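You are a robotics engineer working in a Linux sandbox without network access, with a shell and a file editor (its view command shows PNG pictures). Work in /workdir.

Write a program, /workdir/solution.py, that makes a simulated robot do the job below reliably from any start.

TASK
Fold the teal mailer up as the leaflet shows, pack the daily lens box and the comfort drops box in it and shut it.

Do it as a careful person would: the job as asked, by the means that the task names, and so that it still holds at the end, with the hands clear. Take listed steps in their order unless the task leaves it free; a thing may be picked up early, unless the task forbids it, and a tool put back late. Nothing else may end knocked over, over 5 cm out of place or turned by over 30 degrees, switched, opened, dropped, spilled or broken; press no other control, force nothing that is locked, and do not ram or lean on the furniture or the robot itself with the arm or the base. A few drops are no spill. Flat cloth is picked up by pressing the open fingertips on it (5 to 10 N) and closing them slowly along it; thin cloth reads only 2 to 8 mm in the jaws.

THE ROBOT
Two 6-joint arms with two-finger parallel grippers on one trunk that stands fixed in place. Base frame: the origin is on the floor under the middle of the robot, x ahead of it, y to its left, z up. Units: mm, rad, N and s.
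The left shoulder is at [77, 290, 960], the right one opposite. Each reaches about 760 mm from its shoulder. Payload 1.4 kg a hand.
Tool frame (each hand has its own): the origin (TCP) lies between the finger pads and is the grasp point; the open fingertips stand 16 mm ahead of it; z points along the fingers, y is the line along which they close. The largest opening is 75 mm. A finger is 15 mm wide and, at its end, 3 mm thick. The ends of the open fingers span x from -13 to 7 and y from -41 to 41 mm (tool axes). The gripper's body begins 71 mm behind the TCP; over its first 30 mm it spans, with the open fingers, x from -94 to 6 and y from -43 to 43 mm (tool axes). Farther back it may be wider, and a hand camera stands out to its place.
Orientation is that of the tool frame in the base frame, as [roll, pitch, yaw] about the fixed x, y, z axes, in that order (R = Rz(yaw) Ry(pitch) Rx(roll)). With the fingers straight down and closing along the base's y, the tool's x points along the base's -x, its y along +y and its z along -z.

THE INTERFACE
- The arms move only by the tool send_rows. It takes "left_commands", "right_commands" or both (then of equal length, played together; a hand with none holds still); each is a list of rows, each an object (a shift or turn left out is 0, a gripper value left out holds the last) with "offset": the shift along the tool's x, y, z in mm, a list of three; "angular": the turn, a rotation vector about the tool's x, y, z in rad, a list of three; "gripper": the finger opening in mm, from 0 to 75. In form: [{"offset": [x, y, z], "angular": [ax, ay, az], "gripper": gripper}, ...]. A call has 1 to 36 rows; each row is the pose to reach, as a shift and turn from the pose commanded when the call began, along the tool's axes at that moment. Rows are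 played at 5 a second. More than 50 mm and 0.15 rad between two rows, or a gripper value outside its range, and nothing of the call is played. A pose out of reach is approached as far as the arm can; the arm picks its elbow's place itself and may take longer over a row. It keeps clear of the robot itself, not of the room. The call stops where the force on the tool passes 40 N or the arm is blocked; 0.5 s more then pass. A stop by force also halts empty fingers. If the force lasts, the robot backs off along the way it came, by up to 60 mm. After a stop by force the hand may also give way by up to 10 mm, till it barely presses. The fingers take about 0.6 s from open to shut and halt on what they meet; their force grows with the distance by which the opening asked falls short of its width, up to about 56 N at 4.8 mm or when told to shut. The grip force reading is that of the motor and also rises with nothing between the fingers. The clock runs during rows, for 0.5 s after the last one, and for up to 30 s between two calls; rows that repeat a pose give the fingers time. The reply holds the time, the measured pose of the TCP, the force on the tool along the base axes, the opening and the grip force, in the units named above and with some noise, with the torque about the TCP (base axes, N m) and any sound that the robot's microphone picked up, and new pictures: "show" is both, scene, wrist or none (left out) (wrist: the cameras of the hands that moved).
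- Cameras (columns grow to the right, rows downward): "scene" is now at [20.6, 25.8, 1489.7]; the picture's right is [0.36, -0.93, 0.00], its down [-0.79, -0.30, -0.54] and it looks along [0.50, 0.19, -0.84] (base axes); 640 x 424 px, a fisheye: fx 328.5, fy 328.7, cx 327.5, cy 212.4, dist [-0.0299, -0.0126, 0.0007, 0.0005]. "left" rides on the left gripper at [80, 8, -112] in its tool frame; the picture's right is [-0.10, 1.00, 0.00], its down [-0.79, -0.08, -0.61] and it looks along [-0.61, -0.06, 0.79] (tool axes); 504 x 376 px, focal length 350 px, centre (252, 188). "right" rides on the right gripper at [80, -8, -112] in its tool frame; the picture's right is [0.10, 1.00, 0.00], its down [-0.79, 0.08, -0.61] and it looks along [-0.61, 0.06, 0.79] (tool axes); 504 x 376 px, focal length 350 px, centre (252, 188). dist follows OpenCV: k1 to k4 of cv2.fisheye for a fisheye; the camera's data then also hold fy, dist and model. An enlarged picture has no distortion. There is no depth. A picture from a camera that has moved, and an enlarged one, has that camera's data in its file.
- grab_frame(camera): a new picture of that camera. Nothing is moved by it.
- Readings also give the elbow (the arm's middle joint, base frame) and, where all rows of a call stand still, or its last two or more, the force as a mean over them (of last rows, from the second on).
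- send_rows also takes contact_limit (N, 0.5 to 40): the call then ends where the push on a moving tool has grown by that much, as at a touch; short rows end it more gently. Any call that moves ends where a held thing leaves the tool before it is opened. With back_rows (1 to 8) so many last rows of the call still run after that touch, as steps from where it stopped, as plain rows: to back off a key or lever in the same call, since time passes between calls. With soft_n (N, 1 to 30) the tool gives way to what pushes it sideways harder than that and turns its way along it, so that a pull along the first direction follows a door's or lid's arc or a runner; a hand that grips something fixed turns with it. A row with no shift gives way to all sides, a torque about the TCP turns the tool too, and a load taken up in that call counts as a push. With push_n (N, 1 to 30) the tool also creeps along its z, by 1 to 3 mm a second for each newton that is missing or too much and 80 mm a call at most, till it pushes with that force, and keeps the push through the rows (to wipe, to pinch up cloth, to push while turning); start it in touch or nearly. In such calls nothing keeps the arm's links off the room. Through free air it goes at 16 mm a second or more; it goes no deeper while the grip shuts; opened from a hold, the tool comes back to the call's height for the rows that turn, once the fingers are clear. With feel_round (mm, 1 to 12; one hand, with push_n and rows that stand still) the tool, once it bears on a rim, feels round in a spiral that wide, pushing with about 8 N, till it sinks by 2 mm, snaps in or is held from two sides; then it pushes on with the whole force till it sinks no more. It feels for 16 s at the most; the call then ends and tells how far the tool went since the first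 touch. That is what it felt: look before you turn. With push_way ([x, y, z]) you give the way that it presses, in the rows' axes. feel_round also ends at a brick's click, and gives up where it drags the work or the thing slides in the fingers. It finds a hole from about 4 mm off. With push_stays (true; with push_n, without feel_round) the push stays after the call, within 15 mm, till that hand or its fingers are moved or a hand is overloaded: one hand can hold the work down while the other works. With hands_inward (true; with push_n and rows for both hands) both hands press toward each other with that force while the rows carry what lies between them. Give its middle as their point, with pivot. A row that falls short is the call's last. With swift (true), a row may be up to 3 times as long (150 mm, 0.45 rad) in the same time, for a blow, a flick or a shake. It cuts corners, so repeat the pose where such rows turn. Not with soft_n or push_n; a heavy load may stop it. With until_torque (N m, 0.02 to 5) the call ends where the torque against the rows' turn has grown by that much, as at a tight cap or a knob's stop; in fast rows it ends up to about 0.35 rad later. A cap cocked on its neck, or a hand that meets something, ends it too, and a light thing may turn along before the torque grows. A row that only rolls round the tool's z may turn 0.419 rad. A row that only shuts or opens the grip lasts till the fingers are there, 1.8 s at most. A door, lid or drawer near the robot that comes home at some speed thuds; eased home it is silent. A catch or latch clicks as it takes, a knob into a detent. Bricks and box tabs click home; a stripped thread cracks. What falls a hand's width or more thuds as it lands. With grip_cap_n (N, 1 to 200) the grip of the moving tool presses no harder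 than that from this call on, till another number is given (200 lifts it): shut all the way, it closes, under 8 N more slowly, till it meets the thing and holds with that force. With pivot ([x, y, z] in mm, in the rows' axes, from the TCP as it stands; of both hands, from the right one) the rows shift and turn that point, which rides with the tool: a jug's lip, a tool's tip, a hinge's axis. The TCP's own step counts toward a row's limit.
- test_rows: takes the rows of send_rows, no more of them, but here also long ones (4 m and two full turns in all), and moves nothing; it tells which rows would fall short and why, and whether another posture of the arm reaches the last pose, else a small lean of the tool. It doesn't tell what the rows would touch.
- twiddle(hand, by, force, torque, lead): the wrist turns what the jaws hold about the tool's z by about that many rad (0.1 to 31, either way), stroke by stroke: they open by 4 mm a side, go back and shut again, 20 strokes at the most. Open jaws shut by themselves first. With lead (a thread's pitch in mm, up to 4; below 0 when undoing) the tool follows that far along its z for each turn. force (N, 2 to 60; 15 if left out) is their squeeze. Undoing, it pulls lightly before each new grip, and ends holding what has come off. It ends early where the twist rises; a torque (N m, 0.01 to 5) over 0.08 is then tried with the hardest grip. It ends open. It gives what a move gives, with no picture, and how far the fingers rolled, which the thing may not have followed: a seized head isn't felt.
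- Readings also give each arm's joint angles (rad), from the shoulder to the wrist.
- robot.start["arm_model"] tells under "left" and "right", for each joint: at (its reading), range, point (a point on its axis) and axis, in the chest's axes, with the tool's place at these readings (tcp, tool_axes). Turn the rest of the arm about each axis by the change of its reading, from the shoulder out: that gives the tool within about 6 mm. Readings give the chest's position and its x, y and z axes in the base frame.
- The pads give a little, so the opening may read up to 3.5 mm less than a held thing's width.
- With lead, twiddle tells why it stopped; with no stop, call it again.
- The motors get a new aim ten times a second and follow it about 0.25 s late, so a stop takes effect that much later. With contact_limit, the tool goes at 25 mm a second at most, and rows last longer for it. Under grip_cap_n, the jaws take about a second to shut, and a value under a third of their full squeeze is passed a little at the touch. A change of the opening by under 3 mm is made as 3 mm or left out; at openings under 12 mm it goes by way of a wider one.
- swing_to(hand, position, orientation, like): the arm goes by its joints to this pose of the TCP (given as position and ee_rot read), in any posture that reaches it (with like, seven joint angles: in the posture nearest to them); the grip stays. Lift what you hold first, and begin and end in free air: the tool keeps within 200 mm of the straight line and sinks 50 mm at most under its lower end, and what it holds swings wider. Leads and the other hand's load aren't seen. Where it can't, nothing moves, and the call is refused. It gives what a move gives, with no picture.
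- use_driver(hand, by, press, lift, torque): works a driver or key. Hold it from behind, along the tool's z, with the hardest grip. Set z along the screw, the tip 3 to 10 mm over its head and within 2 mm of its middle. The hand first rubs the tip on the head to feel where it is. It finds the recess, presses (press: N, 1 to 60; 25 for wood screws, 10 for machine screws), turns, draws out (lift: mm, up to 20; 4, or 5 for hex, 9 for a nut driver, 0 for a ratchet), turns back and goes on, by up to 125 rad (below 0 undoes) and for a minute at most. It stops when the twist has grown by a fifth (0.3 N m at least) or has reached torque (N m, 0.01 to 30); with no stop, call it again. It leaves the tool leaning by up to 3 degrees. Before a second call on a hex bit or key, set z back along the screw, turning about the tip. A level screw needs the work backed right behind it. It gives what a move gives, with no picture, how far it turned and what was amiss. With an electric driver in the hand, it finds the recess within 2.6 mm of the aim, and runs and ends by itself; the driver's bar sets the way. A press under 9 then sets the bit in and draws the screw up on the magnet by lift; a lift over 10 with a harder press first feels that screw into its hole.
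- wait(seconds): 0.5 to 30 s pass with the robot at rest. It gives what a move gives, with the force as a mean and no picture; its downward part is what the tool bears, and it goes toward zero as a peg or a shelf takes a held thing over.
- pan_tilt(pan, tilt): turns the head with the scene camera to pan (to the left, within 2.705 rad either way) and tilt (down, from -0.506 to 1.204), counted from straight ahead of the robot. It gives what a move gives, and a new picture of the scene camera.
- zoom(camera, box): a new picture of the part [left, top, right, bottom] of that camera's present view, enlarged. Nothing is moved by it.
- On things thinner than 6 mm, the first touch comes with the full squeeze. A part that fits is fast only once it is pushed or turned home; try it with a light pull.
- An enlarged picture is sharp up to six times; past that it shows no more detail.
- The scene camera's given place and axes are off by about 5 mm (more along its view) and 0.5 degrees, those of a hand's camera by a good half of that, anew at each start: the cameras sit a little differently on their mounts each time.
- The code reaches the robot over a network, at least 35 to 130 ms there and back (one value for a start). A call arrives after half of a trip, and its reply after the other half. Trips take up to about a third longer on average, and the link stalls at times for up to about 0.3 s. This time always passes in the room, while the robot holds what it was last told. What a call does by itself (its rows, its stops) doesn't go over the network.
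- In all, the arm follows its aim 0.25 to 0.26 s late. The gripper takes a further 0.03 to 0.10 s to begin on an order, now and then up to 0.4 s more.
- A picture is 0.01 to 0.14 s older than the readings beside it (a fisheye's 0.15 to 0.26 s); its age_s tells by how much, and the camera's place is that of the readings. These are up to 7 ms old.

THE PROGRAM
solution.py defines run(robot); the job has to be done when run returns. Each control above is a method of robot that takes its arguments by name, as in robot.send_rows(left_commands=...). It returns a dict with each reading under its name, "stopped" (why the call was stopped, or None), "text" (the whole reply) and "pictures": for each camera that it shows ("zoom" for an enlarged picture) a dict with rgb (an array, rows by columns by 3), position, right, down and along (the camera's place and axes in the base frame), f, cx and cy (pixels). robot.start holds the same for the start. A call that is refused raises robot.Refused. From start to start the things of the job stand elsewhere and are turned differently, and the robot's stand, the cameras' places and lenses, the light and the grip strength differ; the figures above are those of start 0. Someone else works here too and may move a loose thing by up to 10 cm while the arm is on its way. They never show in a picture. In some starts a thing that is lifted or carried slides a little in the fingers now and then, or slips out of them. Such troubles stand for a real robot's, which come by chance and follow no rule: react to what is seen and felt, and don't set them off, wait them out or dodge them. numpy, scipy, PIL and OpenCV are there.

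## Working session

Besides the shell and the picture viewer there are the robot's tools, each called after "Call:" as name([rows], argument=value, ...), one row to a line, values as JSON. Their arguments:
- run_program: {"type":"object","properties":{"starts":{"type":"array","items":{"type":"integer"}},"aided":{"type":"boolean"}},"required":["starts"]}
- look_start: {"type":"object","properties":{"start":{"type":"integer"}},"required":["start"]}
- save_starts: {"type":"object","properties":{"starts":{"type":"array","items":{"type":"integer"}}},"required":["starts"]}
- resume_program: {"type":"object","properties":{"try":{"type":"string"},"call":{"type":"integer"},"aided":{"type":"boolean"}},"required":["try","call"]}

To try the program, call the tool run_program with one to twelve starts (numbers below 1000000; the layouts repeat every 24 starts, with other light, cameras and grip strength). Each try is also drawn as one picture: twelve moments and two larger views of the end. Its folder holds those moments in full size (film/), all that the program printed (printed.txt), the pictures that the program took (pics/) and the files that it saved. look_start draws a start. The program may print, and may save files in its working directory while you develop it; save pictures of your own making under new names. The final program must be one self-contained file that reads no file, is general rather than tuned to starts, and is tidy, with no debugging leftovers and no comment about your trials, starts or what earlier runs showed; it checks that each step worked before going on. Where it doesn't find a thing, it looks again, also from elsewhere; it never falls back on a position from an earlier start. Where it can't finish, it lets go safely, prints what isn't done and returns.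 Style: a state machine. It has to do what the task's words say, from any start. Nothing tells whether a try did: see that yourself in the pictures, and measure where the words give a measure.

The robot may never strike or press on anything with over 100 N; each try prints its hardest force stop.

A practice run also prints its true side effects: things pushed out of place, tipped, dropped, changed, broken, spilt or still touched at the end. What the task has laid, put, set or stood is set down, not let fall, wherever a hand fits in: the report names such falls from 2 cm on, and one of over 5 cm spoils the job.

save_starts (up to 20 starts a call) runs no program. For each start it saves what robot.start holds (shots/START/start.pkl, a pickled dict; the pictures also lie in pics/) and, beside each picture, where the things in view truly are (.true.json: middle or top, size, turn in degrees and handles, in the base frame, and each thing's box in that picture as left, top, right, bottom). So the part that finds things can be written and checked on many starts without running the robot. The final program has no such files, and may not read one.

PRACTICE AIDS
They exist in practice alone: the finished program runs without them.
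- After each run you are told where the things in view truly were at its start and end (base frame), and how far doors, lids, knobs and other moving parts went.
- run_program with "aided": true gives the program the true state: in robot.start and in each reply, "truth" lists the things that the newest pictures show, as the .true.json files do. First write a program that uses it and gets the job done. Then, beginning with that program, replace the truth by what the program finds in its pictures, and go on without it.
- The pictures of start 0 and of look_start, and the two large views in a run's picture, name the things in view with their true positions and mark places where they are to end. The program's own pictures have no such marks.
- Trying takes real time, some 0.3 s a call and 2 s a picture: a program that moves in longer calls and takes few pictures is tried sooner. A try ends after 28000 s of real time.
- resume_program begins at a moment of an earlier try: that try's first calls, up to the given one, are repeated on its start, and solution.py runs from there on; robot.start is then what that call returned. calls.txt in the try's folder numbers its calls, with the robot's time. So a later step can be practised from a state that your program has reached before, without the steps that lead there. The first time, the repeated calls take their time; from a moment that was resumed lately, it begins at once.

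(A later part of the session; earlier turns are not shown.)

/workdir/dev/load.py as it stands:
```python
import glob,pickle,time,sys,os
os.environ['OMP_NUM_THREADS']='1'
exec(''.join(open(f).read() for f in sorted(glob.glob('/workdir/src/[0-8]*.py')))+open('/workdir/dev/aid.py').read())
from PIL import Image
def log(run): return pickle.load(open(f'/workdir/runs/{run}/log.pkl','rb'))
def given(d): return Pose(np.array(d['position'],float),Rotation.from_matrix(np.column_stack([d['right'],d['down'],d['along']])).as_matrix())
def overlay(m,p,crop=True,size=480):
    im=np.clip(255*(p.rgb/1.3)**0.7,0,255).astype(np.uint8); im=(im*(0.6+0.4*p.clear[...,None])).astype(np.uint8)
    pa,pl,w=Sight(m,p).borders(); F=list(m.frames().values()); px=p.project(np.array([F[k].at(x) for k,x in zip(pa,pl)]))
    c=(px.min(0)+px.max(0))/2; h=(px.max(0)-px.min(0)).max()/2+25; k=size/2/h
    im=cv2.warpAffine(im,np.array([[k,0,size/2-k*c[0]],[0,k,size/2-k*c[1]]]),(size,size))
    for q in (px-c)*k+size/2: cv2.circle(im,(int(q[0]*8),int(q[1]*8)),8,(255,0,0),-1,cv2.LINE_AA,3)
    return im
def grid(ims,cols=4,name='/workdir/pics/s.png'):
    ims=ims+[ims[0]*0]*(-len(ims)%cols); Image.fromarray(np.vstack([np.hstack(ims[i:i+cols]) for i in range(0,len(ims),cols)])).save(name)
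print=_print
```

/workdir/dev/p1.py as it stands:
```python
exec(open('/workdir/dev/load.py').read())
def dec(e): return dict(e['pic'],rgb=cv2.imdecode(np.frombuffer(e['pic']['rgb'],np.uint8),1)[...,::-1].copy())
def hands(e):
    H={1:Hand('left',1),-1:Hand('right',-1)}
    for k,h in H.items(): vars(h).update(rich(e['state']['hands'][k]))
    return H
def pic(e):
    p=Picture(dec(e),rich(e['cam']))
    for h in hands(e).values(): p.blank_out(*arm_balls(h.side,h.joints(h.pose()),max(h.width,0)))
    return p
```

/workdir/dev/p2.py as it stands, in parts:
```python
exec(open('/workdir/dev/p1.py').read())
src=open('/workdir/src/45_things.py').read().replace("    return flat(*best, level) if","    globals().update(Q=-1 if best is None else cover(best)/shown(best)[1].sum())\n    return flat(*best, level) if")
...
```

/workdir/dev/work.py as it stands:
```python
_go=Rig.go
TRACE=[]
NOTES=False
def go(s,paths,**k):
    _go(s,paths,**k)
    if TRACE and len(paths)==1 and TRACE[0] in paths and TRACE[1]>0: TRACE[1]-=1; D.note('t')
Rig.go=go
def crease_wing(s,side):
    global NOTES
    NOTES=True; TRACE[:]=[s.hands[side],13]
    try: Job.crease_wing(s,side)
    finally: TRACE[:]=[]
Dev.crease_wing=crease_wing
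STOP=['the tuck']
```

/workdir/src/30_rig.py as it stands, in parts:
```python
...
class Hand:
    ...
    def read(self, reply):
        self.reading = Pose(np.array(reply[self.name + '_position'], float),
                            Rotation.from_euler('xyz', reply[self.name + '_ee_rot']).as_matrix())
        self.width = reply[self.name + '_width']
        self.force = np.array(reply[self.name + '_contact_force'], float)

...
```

```bash
cd /workdir && cat > /tmp/v.py <<'EOF'
exec(open('/workdir/dev/p1.py').read())
L=log('073_start16')
ims=[]
for i in (72,73,74,77,83,84):
    d=L[i]['pic']; im=cv2.imdecode(np.frombuffer(d['rgb'],np.uint8),1); h,w=im.shape[:2]
    c=im[int(h*.3):int(h*.95),int(w*.15):int(w*.8)]; c=cv2.resize(c,(560,560),interpolation=cv2.INTER_CUBIC); c=np.uint8(255*(c/255.)**0.6); cv2.putText(c,str(i),(5,20),0,.7,(0,0,255),2); ims.append(c)
cv2.imwrite('/workdir/pics/s.png',np.vstack([np.hstack(ims[i:i+3]) for i in (0,3)]))
EOF
python3 /tmp/v.py
for r in runs/064_start* runs/065_start* runs/066_start* runs/072_start15; do echo -n "$r "; sed -n '/Step: roll the left/,/Step: roll the right/p' $r/log.txt | grep -E " (180|held):" | head -2 | grep -oE "(180|held):|(Lbe|Lfe|back|Lt)=[0-9]+|r e\[[^]]*\]" | tr '\n' ' '; echo; done; for s in 12 13 14; do sed -n '/Step: roll the left/,/Step: roll the right/p' runs/073_start$s/log.txt | grep look | sed -n '3,4p' | sed -E 's/ +/ /g' | cut -c1-240; done
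```

```text
runs/064_start10 180: Lfe=97 Lt=70 back=67 r e[-1 -3 -2] held: Lfe=90 Lt=70 back=91 r e[ 1  0 -1] 
runs/064_start2 180: Lbe=99 Lfe=90 Lt=69 back=66 r e[-5 -5 -3] held: Lbe=90 Lfe=90 Lt=71 back=91 r e[-3 -3 -4] 
runs/064_start4 180: Lbe=100 Lfe=90 Lt=70 back=66 r e[-2 -1 -3] held: Lbe=90 Lfe=90 Lt=70 back=89 r e[-1 -1  1] 
runs/064_start5 180: Lbe=94 Lfe=94 Lt=44 back=53 r e[ 2  0 -2] held: Lbe=90 Lfe=90 Lt=50 back=92 r e[-2 -2 -2] 
runs/064_start6 180: Lbe=100 Lfe=90 Lt=68 back=67 r e[ 0 -1 -2] held: Lbe=90 Lfe=90 Lt=71 back=90 r e[ 0  1 -2] 
runs/064_start7 180: Lbe=99 Lfe=94 Lt=69 back=65 r e[ 2 -2 -1] held: Lbe=90 Lfe=90 Lt=75 back=89 r e[-3  0 -1] 
runs/064_start8 180: Lbe=101 Lfe=99 Lt=70 back=67 r e[-3 -2 -3] held: Lbe=90 Lfe=90 Lt=72 back=90 r e[-3 -4 -2] 
runs/064_start9 180: Lbe=101 Lfe=99 Lt=70 back=66 r e[ 0 -3 -4] held: Lbe=90 Lfe=90 Lt=69 back=91 r e[-4 -2 -4] 
runs/065_start0 180: Lbe=100 Lfe=90 Lt=70 back=66 r e[-3 -2 -2] held: Lbe=90 Lfe=90 Lt=72 back=90 r e[-1  0  0] 
runs/065_start1 180: Lbe=101 Lfe=92 Lt=72 back=66 r e[ 0 -2 -1] held: Lbe=90 Lfe=90 Lt=72 back=88 r e[-2 -2 -1] 
runs/065_start11 180: Lbe=100 Lfe=92 Lt=69 back=67 r e[-3 -3 -2] held: Lbe=90 Lfe=90 Lt=69 back=89 r e[ 0  1 -2] 
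runs/065_start3 180: Lbe=101 Lfe=106 Lt=68 back=66 r e[ 3 -2 -1] held: Lbe=91 Lfe=91 Lt=72 back=90 r e[-3 -1 -2] 
runs/065_start5 180: Lbe=100 Lfe=91 Lt=70 back=67 r e[ 0 -2 -3] held: Lbe=90 Lfe=90 Lt=71 back=91 r e[-1 -1 -1] 
runs/065_start6 180: Lbe=100 Lfe=94 Lt=70 back=66 r e[-3 -2 -2] held: Lbe=90 Lfe=90 Lt=70 back=91 r e[ 0  2 -3] 
runs/066_start0 180: Lbe=99 Lfe=91 Lt=69 back=66 r e[-3 -3 -2] held: Lbe=90 Lfe=90 Lt=74 back=89 r e[-3 -2 -1] 
runs/066_start1 180: Lbe=100 Lfe=92 Lt=70 back=66 r e[ 1 -2 -2] held: Lbe=90 Lfe=90 Lt=71 back=89 r e[-1 -1 -1] 
runs/066_start10 180: Lfe=93 Lt=67 back=67 r e[-1 -4 -2] held: Lfe=90 Lt=70 back=90 r e[ 0 -1 -2] 
runs/066_start3 180: Lbe=99 Lfe=96 Lt=67 back=65 r e[ 0 -1 -1] held: Lbe=90 Lfe=90 Lt=67 back=89 r e[3 3 3] 
runs/066_start9 180: Lbe=100 Lfe=97 Lt=70 back=66 r e[-1 -4 -3] held: Lbe=90 Lfe=90 Lt=70 back=91 r e[1 2 0] 
runs/072_start15 180: Lbe=99 Lfe=94 Lt=68 back=65 r e[-1 -1 -2] held: Lbe=92 Lfe=91 Lt=72 back=89 r e[ 1  5 -2] 
 [79] look q0.86 M(385,49) y1 err(8,-0) -0.2 t0 front=86/87 back=67/66 Lfe=89/92 Lbe=88/100 Lo=104/90 Lt=69/70 Li=27/24 Lw=0/4 Rfe=91/90 Rbe=85/84 l e[-2 1 -2] F[0 1 3] w46.5 P[ 0 -1 -3] r e[3 3 2] F[-1 0 -2] w30.1
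 [80] look q0.86 M(383,46) y-1 err(9,0) -0.1 t0 front=86 back=90/89 Lfe=88/90 Lbe=88/90 Lo=104/90 Lt=69/71 Li=28/22 Lw=0/4 Rfe=91/90 Rbe=85/89 l e[-2 -2 -1] F[0 1 3] w46.8 P[ 0 -1 -3] r e[-2 -3 -3] F[-6 -4 24] w2.2 P[ 0 0 -16]
 [73] look q0.88 M(396,8) y-4 err(8,-8) -1.1 t0 front=86/87 back=66/64 Lfe=89/94 Lbe=86/100 Lo=107/90 Lt=65/72 Li=27/20 Lw=0/4 Rfe=88/88 Rbe=84/83 l e[-1 -5 -2] F[-1 1 4] w46.5 P[ 0 -2 -4] r e[ 0 3 -2] F[ 0 0 -2] w30.0
 [74] look q0.82 M(394,5) y-6 err(8,-7) -0.8 t0 front=88 back=90/90 Lfe=86/90 Lbe=86/90 Lo=102/90 Lt=66/71 Li=28/19 Lw=0/4 Rfe=88/88 Rbe=84/88 l e[-1 -9 -2] F[-1 2 4] w46.5 P[ 0 -2 -4] r e[-5 -2 -3] F[-5 1 24] w2.0 P[ 0 0 -16]
 [73] look q0.95 M(394,6) y-0 err(5,-3) -1.1 t0 front=87/88 back=67/65 Lfe=86/90 Lbe=88/100 Lo=90/90 Lt=84/71 Li=25/24 Rfe=85/84 Rbe=85/84 l e[-1 4 -1] F[-4 3 8] w46.7 P[ 0 0 -5] r e[0 2 2] F[ 0 0 -2] w30.1
 [74] look q0.91 M(393,5) y-1 err(5,-2) -1.0 t0 front=87 back=90/89 Lfe=86/90 Lbe=88/90 Lo=90/90 Lt=82/74 Li=23/23 Rfe=85/84 Rbe=85/90 l e[-1 2 -2] F[0 2 4] w47.0 P[ 0 0 -5] r e[-1 1 -1] F[-4 -3 24] w1.9 P[ 0 0 -16]
```

View /workdir/pics/s.png

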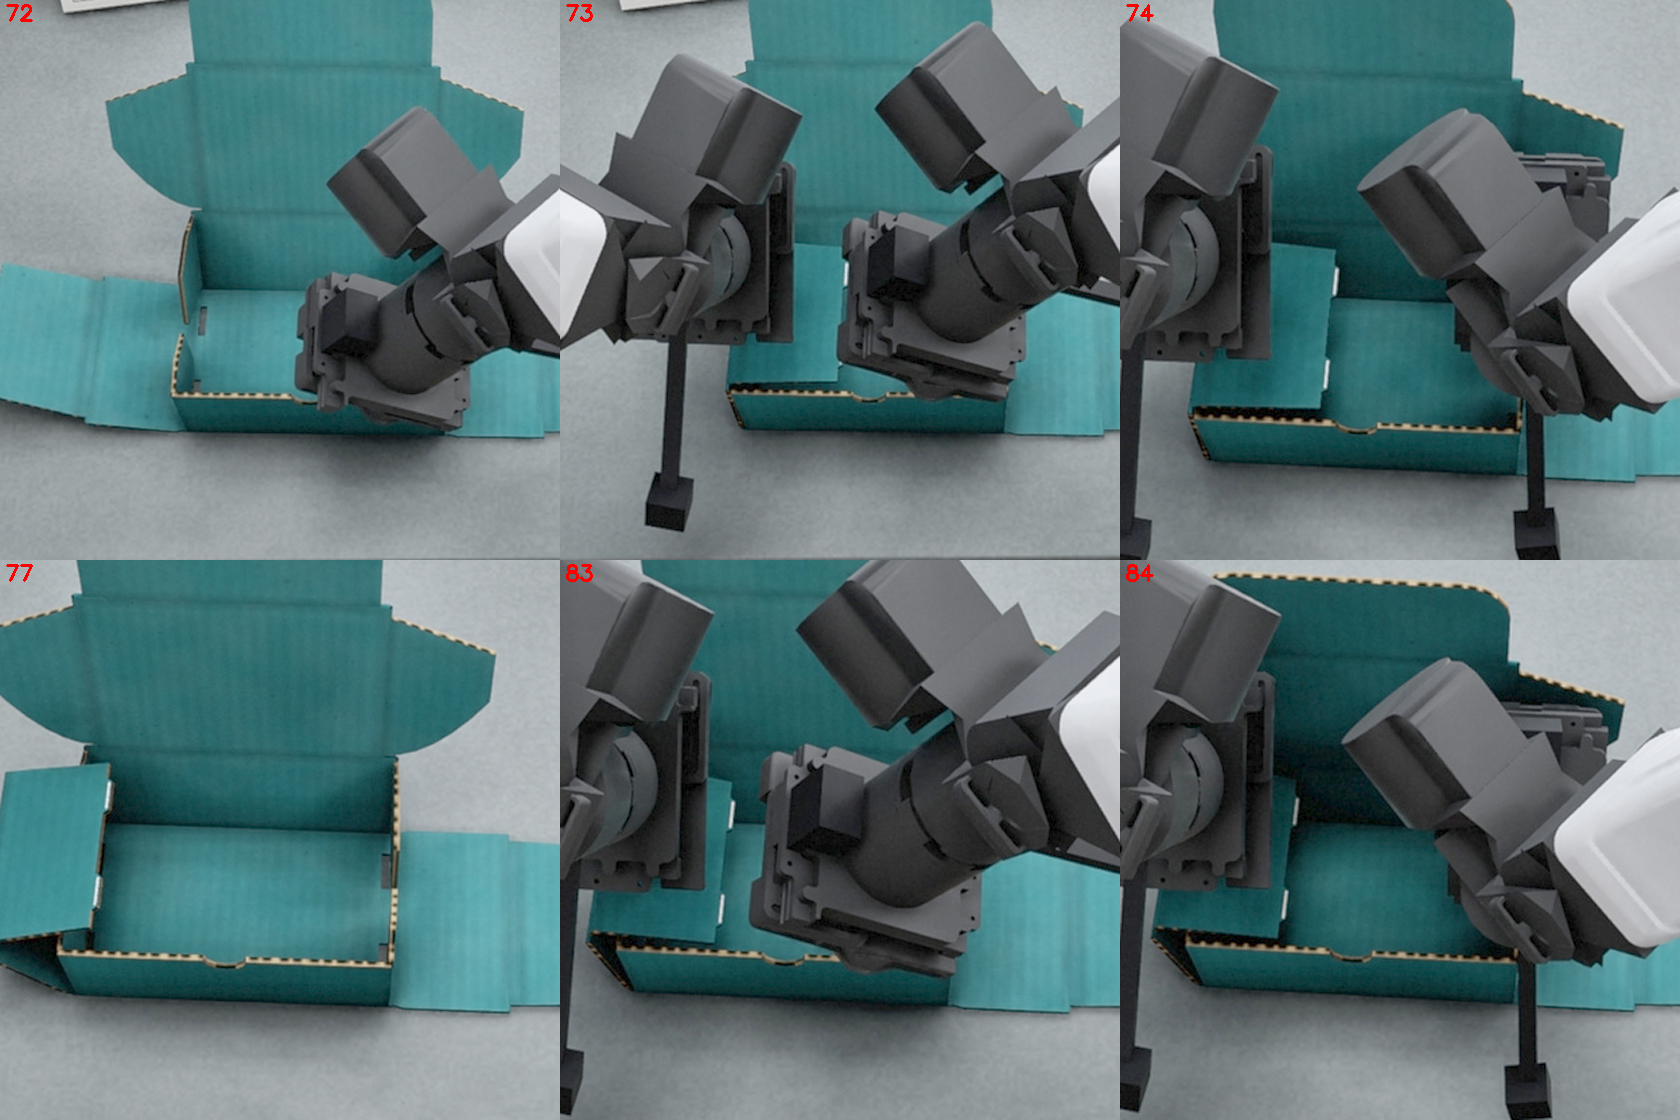

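```bash
cd /workdir && grep -l "FAULT seat" runs/*/log.txt; for f in $(grep -l "FAULT seat" runs/06[4-8]*/log.txt); do echo $f; sed -n '/FAULT seat/,/pressed/p' $f | grep -E "round:|90:|195:|215:|250:|shut:|pressed:" | grep -oE "(round|90|195|215|250|shut|pressed):|[LR][oti]=[0-9]+" | tr '\n' ' '; echo; done; for s in 12 13; do sed -n '/Step: bend the left wing/,$p' runs/073_start$s/log.txt | grep -v look | sed -E 's/ +/ /g; s/ (Lbe|Lfe|Rbe|Rfe|Lo|Ro|Lt|Rt|Li|Ri|front|back)=[0-9]+//g' | cut -c1-150; done
```

```text
runs/065_start11/log.txt
runs/065_start3/log.txt
runs/065_start11/log.txt
round: Li=98 Lo=90 Lt=81 Ri=28 Ro=55 Rt=69 90: Li=98 Lo=90 Lt=81 Ri=25 Ro=88 Rt=58 195: Li=98 Lo=90 Lt=81 Ri=31 Ro=79 Rt=78 215: Li=98 Lo=90 Lt=81 Ri=67 Ro=84 Rt=63 250: Li=98 Lo=90 Lt=81 Ri=61 Ro=89 shut: Li=98 Lo=90 Lt=81 Ri=110 Ro=90 Rt=70 pressed: Li=98 Lo=90 Lt=81 Ri=100 Ro=90 
runs/065_start3/log.txt
round: Li=31 Lo=57 Lt=69 90: Li=27 Lo=90 Lt=57 195: Li=35 Lo=84 Lt=74 215: Li=75 Lo=85 Lt=58 250: Li=94 Lo=88 Lt=62 shut: Li=112 Lo=90 Lt=68 pressed: Li=98 Lo=90 Lt=82 
Step: bend the left wing in
 . pinched r e[ 0 -1 0] F[3 2 0] w2.2
 [121] t: M(384,40,744) y3 t2 | r e[-2 -4 -3] F[ 0 0 25] w2.2 P[ 0 0 -20]
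 [122] t: M(384,40,744) y3 t2 Lw=4 | l e[ 0 2 -4] F[-5 -2 0] w0.0 r e[-2 -4 -3] F[ 0 0 25] w2.2 P[ 0 0 -20]
 [123] t: M(384,40,744) y3 t2 Lw=4 lid=-17 | l e[-2 0 -1] F[ 4 2 -2] w0.0 r e[-2 -4 -3] F[-1 -1 26] w2.2 P[ 0 0 -20]
 [124] t: M(384,40,745) y3 t3 Lw=13 | l e[-8 -4 1] F[ 3 3 -4] w0.0 P[-3 -1 1] r e[-2 -4 -3] F[-1 -1 26] w2.2 P[ 0 0 -20]
 [125] t: M(384,40,745) y3 t4 Lw=35 lid=-11 | l e[-12 -6 2] F[ 3 2 -2] w0.0 P[-3 -3 1] r e[-2 -4 -3] F[ 0 0 25] w2.2 P[ 0 0 -20]
 [126] t: M(384,40,745) y3 t4 Lw=54 lid=-12 | l e[-4 -5 2] F[ 3 1 -1] w0.0 P[ 0 -3 0] r e[-2 -4 -3] F[ 0 -1 26] w2.2 P[ 0 0 -20]
 [127] t: M(384,40,743) y3 t2 Lw=72 lid=-9 | l e[5 2 5] F[ 2 3 -1] w0.0 P[ 3 -3 -1] r e[-2 -4 -3] F[ 0 -1 25] w2.2 P[ 0 0 -20]
 [128] t: M(388,37,743) y0 t2 Lw=90 lid=-8 | l e[7 7 5] F[0 5 2] w0.0 P[ 4 -3 -2] r e[-1 -4 -3] F[-1 0 24] w2.2 P[ 0 0 -20]
 [129] t: M(389,37,742) y-1 t0 Lw=123 lid=-19 | l e[2 3 0] F[-3 4 1] w0.0 P[ 4 -3 -3] r e[ 0 -4 -3] F[ 1 1 24] w2.2 P[ 0 0 -20]
 [130] t: M(389,37,742) y-1 t0 Lw=139 lid=-22 | l e[-1 -2 -2] F[-3 4 1] w0.0 P[ 4 -3 -3] r e[ 0 -4 -3] F[ 0 0 25] w2.2 P[ 0 0 -20]
 [131] t: M(389,37,742) y-1 t0 Lw=140 lid=-22 | l e[ 0 -2 -2] F[-1 1 2] w0.0 P[ 4 -2 -3] r e[ 0 -4 -3] F[-1 -1 25] w2.2 P[ 0 0 -20]
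 [132] t: M(389,37,742) y-1 t0 Lw=140 lid=-22 | l e[ 1 -1 -1] F[-2 1 -1] w0.0 P[ 3 -2 -2] r e[ 0 -4 -3] F[-1 0 25] w2.2 P[ 0 0 -20]
 [133] over: M(389,37,742) y-1 t0 Lw=140 lid=-22 | l e[ 1 -1 -1] F[-2 1 -1] w0.0 P[ 3 -2 -2] r e[ 0 -4 -3] F[-1 0 25] w2.2 P[ 0 0 -20]
 [134] t: M(389,37,742) y-1 t1 Lw=82 | l e[ 3 3 -1] F[-2 -1 0] w0.0 r e[ 0 -4 -3] F[-1 -1 24] w2.2 P[ 0 0 -20]
@1128 [136] t=949.4
Step: bend the right wing in
 . pinched l e[ 0 -1 1] F[-1 0 1] w2.2
 [139] t: M(390,41,744) y1 t3 Lw=82 | l e[-2 1 -1] F[-2 3 28] w2.2 P[ 0 0 -20]
 [140] t: M(390,41,744) y1 t3 Lw=82 | l e[-2 1 -1] F[-1 3 28] w2.2 P[ 0 0 -20] r e[1 1 1] F[-6 1 1] w0.0
 [141] t: M(390,41,744) y1 t3 Lw=82 lid=-17 | l e[-2 0 -1] F[-1 2 28] w2.2 P[ 0 0 -20] r e[-2 0 1] F[-2 1 -1] w0.0
 [142] t: M(390,41,745) y1 t4 Rw=10 | l e[-2 0 -1] F[-2 3 29] w2.2 P[ 0 0 -20] r e[-8 1 0] F[ 4 -3 -3] w0.0 P[-3 1 1]
 [143] t: M(390,41,745) y1 t4 Rw=33 lid=-11 | l e[-2 0 -1] F[-1 2 29] w2.2 P[ 0 0 -20] r e[-12 5 1] F[ 3 -1 -3] w0.0 P[-3 3 1]
 [144] t: M(390,41,745) y1 t4 Rw=52 lid=-12 | l e[-2 0 -1] F[-1 2 30] w2.2 P[ 0 0 -20] r e[-5 4 2] F[ 4 -1 -2] w0.0 P[0 3 0]
 [145] t: M(390,41,744) y2 t2 Rw=70 lid=-7 | l e[-2 1 -1] F[-2 0 27] w2.2 P[ 0 0 -20] r e[ 5 -1 5] F[ 3 -3 0] w0.0 P[ 2 3 -1]
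 [146] t: M(393,43,743) y4 t2 Rw=89 lid=-8 | l e[-1 1 -1] F[-1 0 26] w2.2 P[ 0 0 -20] r e[ 8 -7 5] F[-1 -8 2] w0.0 P[ 3 3 -2]
 [147] t: M(394,44,742) y4 t0 Rw=101 lid=-9 | l e[ 0 1 -1] F[-1 1 27] w2.2 P[ 0 0 -20] r e[ 9 -16 2] F[ -2 -10 3] w0.0 P[ 3 4 -3]
 [148] t: M(394,44,742) y5 t0 Rw=140 lid=-24 | l e[ 0 1 -1] F[ 0 1 27] w2.2 P[ 0 0 -20] r e[-5 6 -3] F[-3 -4 1] w0.0 P[ 3 5 -4]
 [149] t: M(394,44,742) y5 t0 Rw=141 lid=-24 | l e[ 0 1 -1] F[ 0 0 28] w2.2 P[ 0 0 -20] r e[-3 6 -2] F[-1 -2 1] w0.0 P[ 3 4 -3]
 [150] t: M(394,44,742) y5 t0 Rw=140 lid=-24 | l e[ 0 1 -1] F[-1 1 28] w2.2 P[ 0 0 -20] r e[-1 3 -1] F[0 0 1] w0.0 P[ 3 3 -3]
 [151] over: M(394,44,742) y5 t0 Rw=140 lid=-24 | l e[ 0 1 -1] F[-1 1 28] w2.2 P[ 0 0 -20] r e[-1 3 -1] F[0 0 1] w0.0 P[ 3 3 -3]
 [152] t: M(394,44,743) y4 t1 Rw=82 | l e[ 0 1 -1] F[-1 1 28] w2.2 P[ 0 0 -20] r e[ 2 -3 -2] F[-2 -1 0] w0.0
@1200 [154] t=1005.3
Step: bring the mailer within reach
 . pinched l e[0 1 0] F[0 0 4] w2.2
@1225 [157] t=1027.1
end t=1027.1
Step: bend the left wing in
 . pinched r e[-3 -2 0] F[0 0 0] w2.0
 [120] t: M(384,29,743) y1 t1 | r e[-3 -6 -3] F[-1 3 26] w2.0 P[ 0 0 -20]
 [121] t: M(384,29,743) y1 t1 Lw=4 | l e[ 0 0 -2] F[2 0 1] w0.0 r e[-3 -6 -3] F[-1 3 25] w2.0 P[ 0 0 -20]
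 [122] t: M(384,29,743) y1 t1 Lw=4 lid=-17 | l e[-2 0 -2] F[ 6 3 -2] w0.0 r e[-3 -6 -3] F[-2 3 25] w2.0 P[ 0 0 -20]
 [123] t: M(384,29,744) y1 t3 Lw=14 | l e[-9 -3 0] F[ 3 3 -4] w0.0 P[-3 -1 1] r e[-3 -6 -3] F[-2 2 25] w2.0 P[ 0 0 -20]
 [124] t: M(384,29,745) y1 t3 Lw=34 lid=-9 | l e[-12 -6 1] F[ 4 2 -2] w0.0 P[-3 -3 1] r e[-3 -6 -3] F[-1 1 25] w2.0 P[ 0 0 -20]
 [125] t: M(384,29,744) y0 t3 Lw=53 lid=-11 | l e[-4 -4 1] F[ 3 1 -2] w0.0 P[ 0 -3 0] r e[-3 -6 -3] F[-1 1 26] w2.0 P[ 0 0 -20]
 [126] t: M(385,28,742) y0 t1 Lw=77 lid=-9 | l e[5 0 6] F[ 3 3 -2] w0.0 P[ 2 -3 -1] r e[-3 -6 -3] F[ 0 2 24] w2.0 P[ 0 0 -20]
 [127] t: M(386,28,742) y-1 t0 Lw=114 lid=-20 | l e[ 0 -5 3] F[-4 3 1] w0.0 P[ 3 -3 -2] r e[-3 -6 -3] F[-2 2 24] w2.0 P[ 0 0 -20]
 [128] t: M(386,28,742) y-1 t0 Lw=128 lid=-22 | l e[3 4 1] F[-5 3 0] w0.0 P[ 5 -1 -3] r e[-3 -6 -3] F[-1 1 25] w2.0 P[ 0 0 -20]
 [129] t: M(386,28,741) y-1 t0 Lw=140 lid=-24 | l e[3 5 0] F[-4 4 2] w0.0 P[ 5 -1 -3] r e[-3 -6 -3] F[-2 2 24] w2.0 P[ 0 0 -20]
 [130] t: M(386,28,741) y-1 t0 Lw=141 lid=-24 | l e[2 3 0] F[-2 3 0] w0.0 P[ 4 -1 -3] r e[-3 -6 -3] F[ 0 1 25] w2.0 P[ 0 0 -20]
 [131] t: M(386,28,741) y-1 t0 Lw=143 lid=-24 | l e[ 0 -1 -1] F[-1 1 1] w0.0 P[ 4 -2 -2] r e[-3 -6 -3] F[-2 1 25] w2.0 P[ 0 0 -20]
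 [132] over: M(386,28,741) y-1 t0 Lw=144 lid=-24 | l e[ 0 -1 -1] F[-1 1 1] w0.0 P[ 4 -2 -2] r e[-3 -6 -3] F[-2 1 25] w2.0 P[ 0 0 -20]
 [133] t: M(386,28,742) y-1 t0 Lw=85 lid=-18 | l e[ 3 2 -2] F[-2 0 0] w0.0 r e[-3 -6 -3] F[-2 0 25] w2.0 P[ 0 0 -20]
@1111 [135] t=935.4
Step: bend the right wing in
 . pinched l e[0 0 1] F[0 0 3] w2.2
 [138] t: M(389,30,743) y0 t2 Lw=85 | l e[-3 1 -1] F[ 0 5 32] w2.0 P[ 0 0 -20]
 [139] t: M(389,30,743) y0 t2 Lw=85 | l e[-1 -1 1] F[ 0 3 23] w2.0 P[ 0 0 -17] r e[ 2 -1 -2] F[-5 1 1] w0.0
 [140] t: M(389,30,743) y0 t2 Lw=85 lid=-18 | l e[-1 -1 1] F[-2 3 25] w2.0 P[ 0 0 -17] r e[-2 0 -1] F[ 6 -1 -2] w0.0
 [141] t: M(389,30,745) y0 t4 Rw=12 | l e[-1 -1 1] F[-1 4 26] w2.0 P[ 0 0 -17] r e[-10 3 1] F[ 4 -2 -3] w0.0 P[-3 1 1]
 [142] t: M(389,30,745) y0 t4 Rw=34 lid=-10 | l e[-1 -1 1] F[-2 3 26] w2.0 P[ 0 0 -17] r e[-13 6 1] F[ 4 -2 -3] w0.0 P[-3 3 1]
 [143] t: M(389,30,745) y0 t3 Rw=52 lid=-11 | l e[-1 -1 1] F[-1 2 25] w2.0 P[ 0 0 -17] r e[-4 5 3] F[ 3 -1 0] w0.0 P[0 3 0]
 [144] t: M(389,30,743) y0 t1 Rw=70 lid=-6 | l e[-1 -1 1] F[-2 2 25] w2.0 P[ 0 0 -17] r e[ 5 -2 6] F[ 3 -4 0] w0.0 P[ 2 3 -1]
 [145] t: M(393,32,742) y3 t1 Rw=89 lid=-5 | l e[ 1 -1 1] F[-1 2 25] w2.2 P[ 0 0 -17] r e[ 7 -7 6] F[-1 -8 3] w0.0 P[ 4 3 -2]
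 [146] t: M(393,33,742) y3 t0 Rw=112 lid=-13 | l e[ 1 -1 1] F[ 0 2 25] w2.2 P[ 0 0 -17] r e[ 8 -15 2] F[-1 -8 3] w0.0 P[ 4 3 -3]
 [147] t: M(393,33,742) y3 t0 Rw=143 lid=-22 | l e[ 1 -1 1] F[-1 2 24] w2.2 P[ 0 0 -17] r e[-5 8 -3] F[-3 -4 2] w0.0 P[ 3 4 -4]
 [148] t: M(393,33,742) y3 t0 Rw=143 lid=-22 | l e[ 1 -1 1] F[ 0 3 25] w2.2 P[ 0 0 -17] r e[-3 5 -3] F[-1 0 2] w0.0 P[ 4 3 -3]
 [149] t: M(393,33,742) y3 t0 Rw=141 lid=-22 | l e[ 1 -1 1] F[-1 4 24] w2.2 P[ 0 0 -17] r e[-1 2 -2] F[-1 -2 1] w0.0 P[ 4 2 -3]
 [150] over: M(393,33,742) y3 t0 Rw=141 lid=-22 | l e[ 1 -1 1] F[-1 4 24] w2.2 P[ 0 0 -17] r e[-1 2 -2] F[-1 -2 1] w0.0 P[ 4 2 -3]
 [151] t: M(393,33,742) y3 t1 Rw=83 | l e[ 1 -1 1] F[-1 2 25] w2.2 P[ 0 0 -17] r e[ 0 -2 -1] F[-3 0 2] w0.0
@1183 [153] t=991.1
Step: bring the mailer within reach
 . pinched l e[-1 1 -1] F[-2 2 1] w2.2
@1208 [156] t=1013.9
end t=1013.9
```

```bash
cd /workdir && ls && wc -l src/* && cat dev/mk.sh && cat dev/final.py
```

```text
__pycache__
backup
dev
pics
runs
shots
solution.py
src
start0
   132 src/00_head.py
   106 src/10_arm.py
    76 src/20_blank.py
   332 src/30_rig.py
   200 src/40_vision.py
    81 src/45_things.py
   112 src/50_eyes.py
   676 src/60_job.py
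   287 src/62_close.py
    96 src/70_machine.py
  2098 total
#!/bin/bash
# usage: mk.sh  (overrides on stdin)
cd /workdir; cat > dev/work.py; cat src/[0-8]*.py dev/aid.py dev/work.py > solution.py; python3 -m py_compile solution.py; python3 -m pyflakes <(cat src/[0-8]*.py) 2>/dev/null | head
import glob,re
parts=[open(f).read() for f in sorted(glob.glob('/workdir/src/[0-8]*.py'))]
s=parts[0].rstrip('\n')
for p in parts[1:]:
    p=p.strip('\n'); s+=('\n\n' if p.startswith('    ') else '\n\n\n')+p
s=''.join(l+'\n' for l in s.split('\n') if 'self.note(' not in l)
open('/workdir/solution.py','w').write(s)
```

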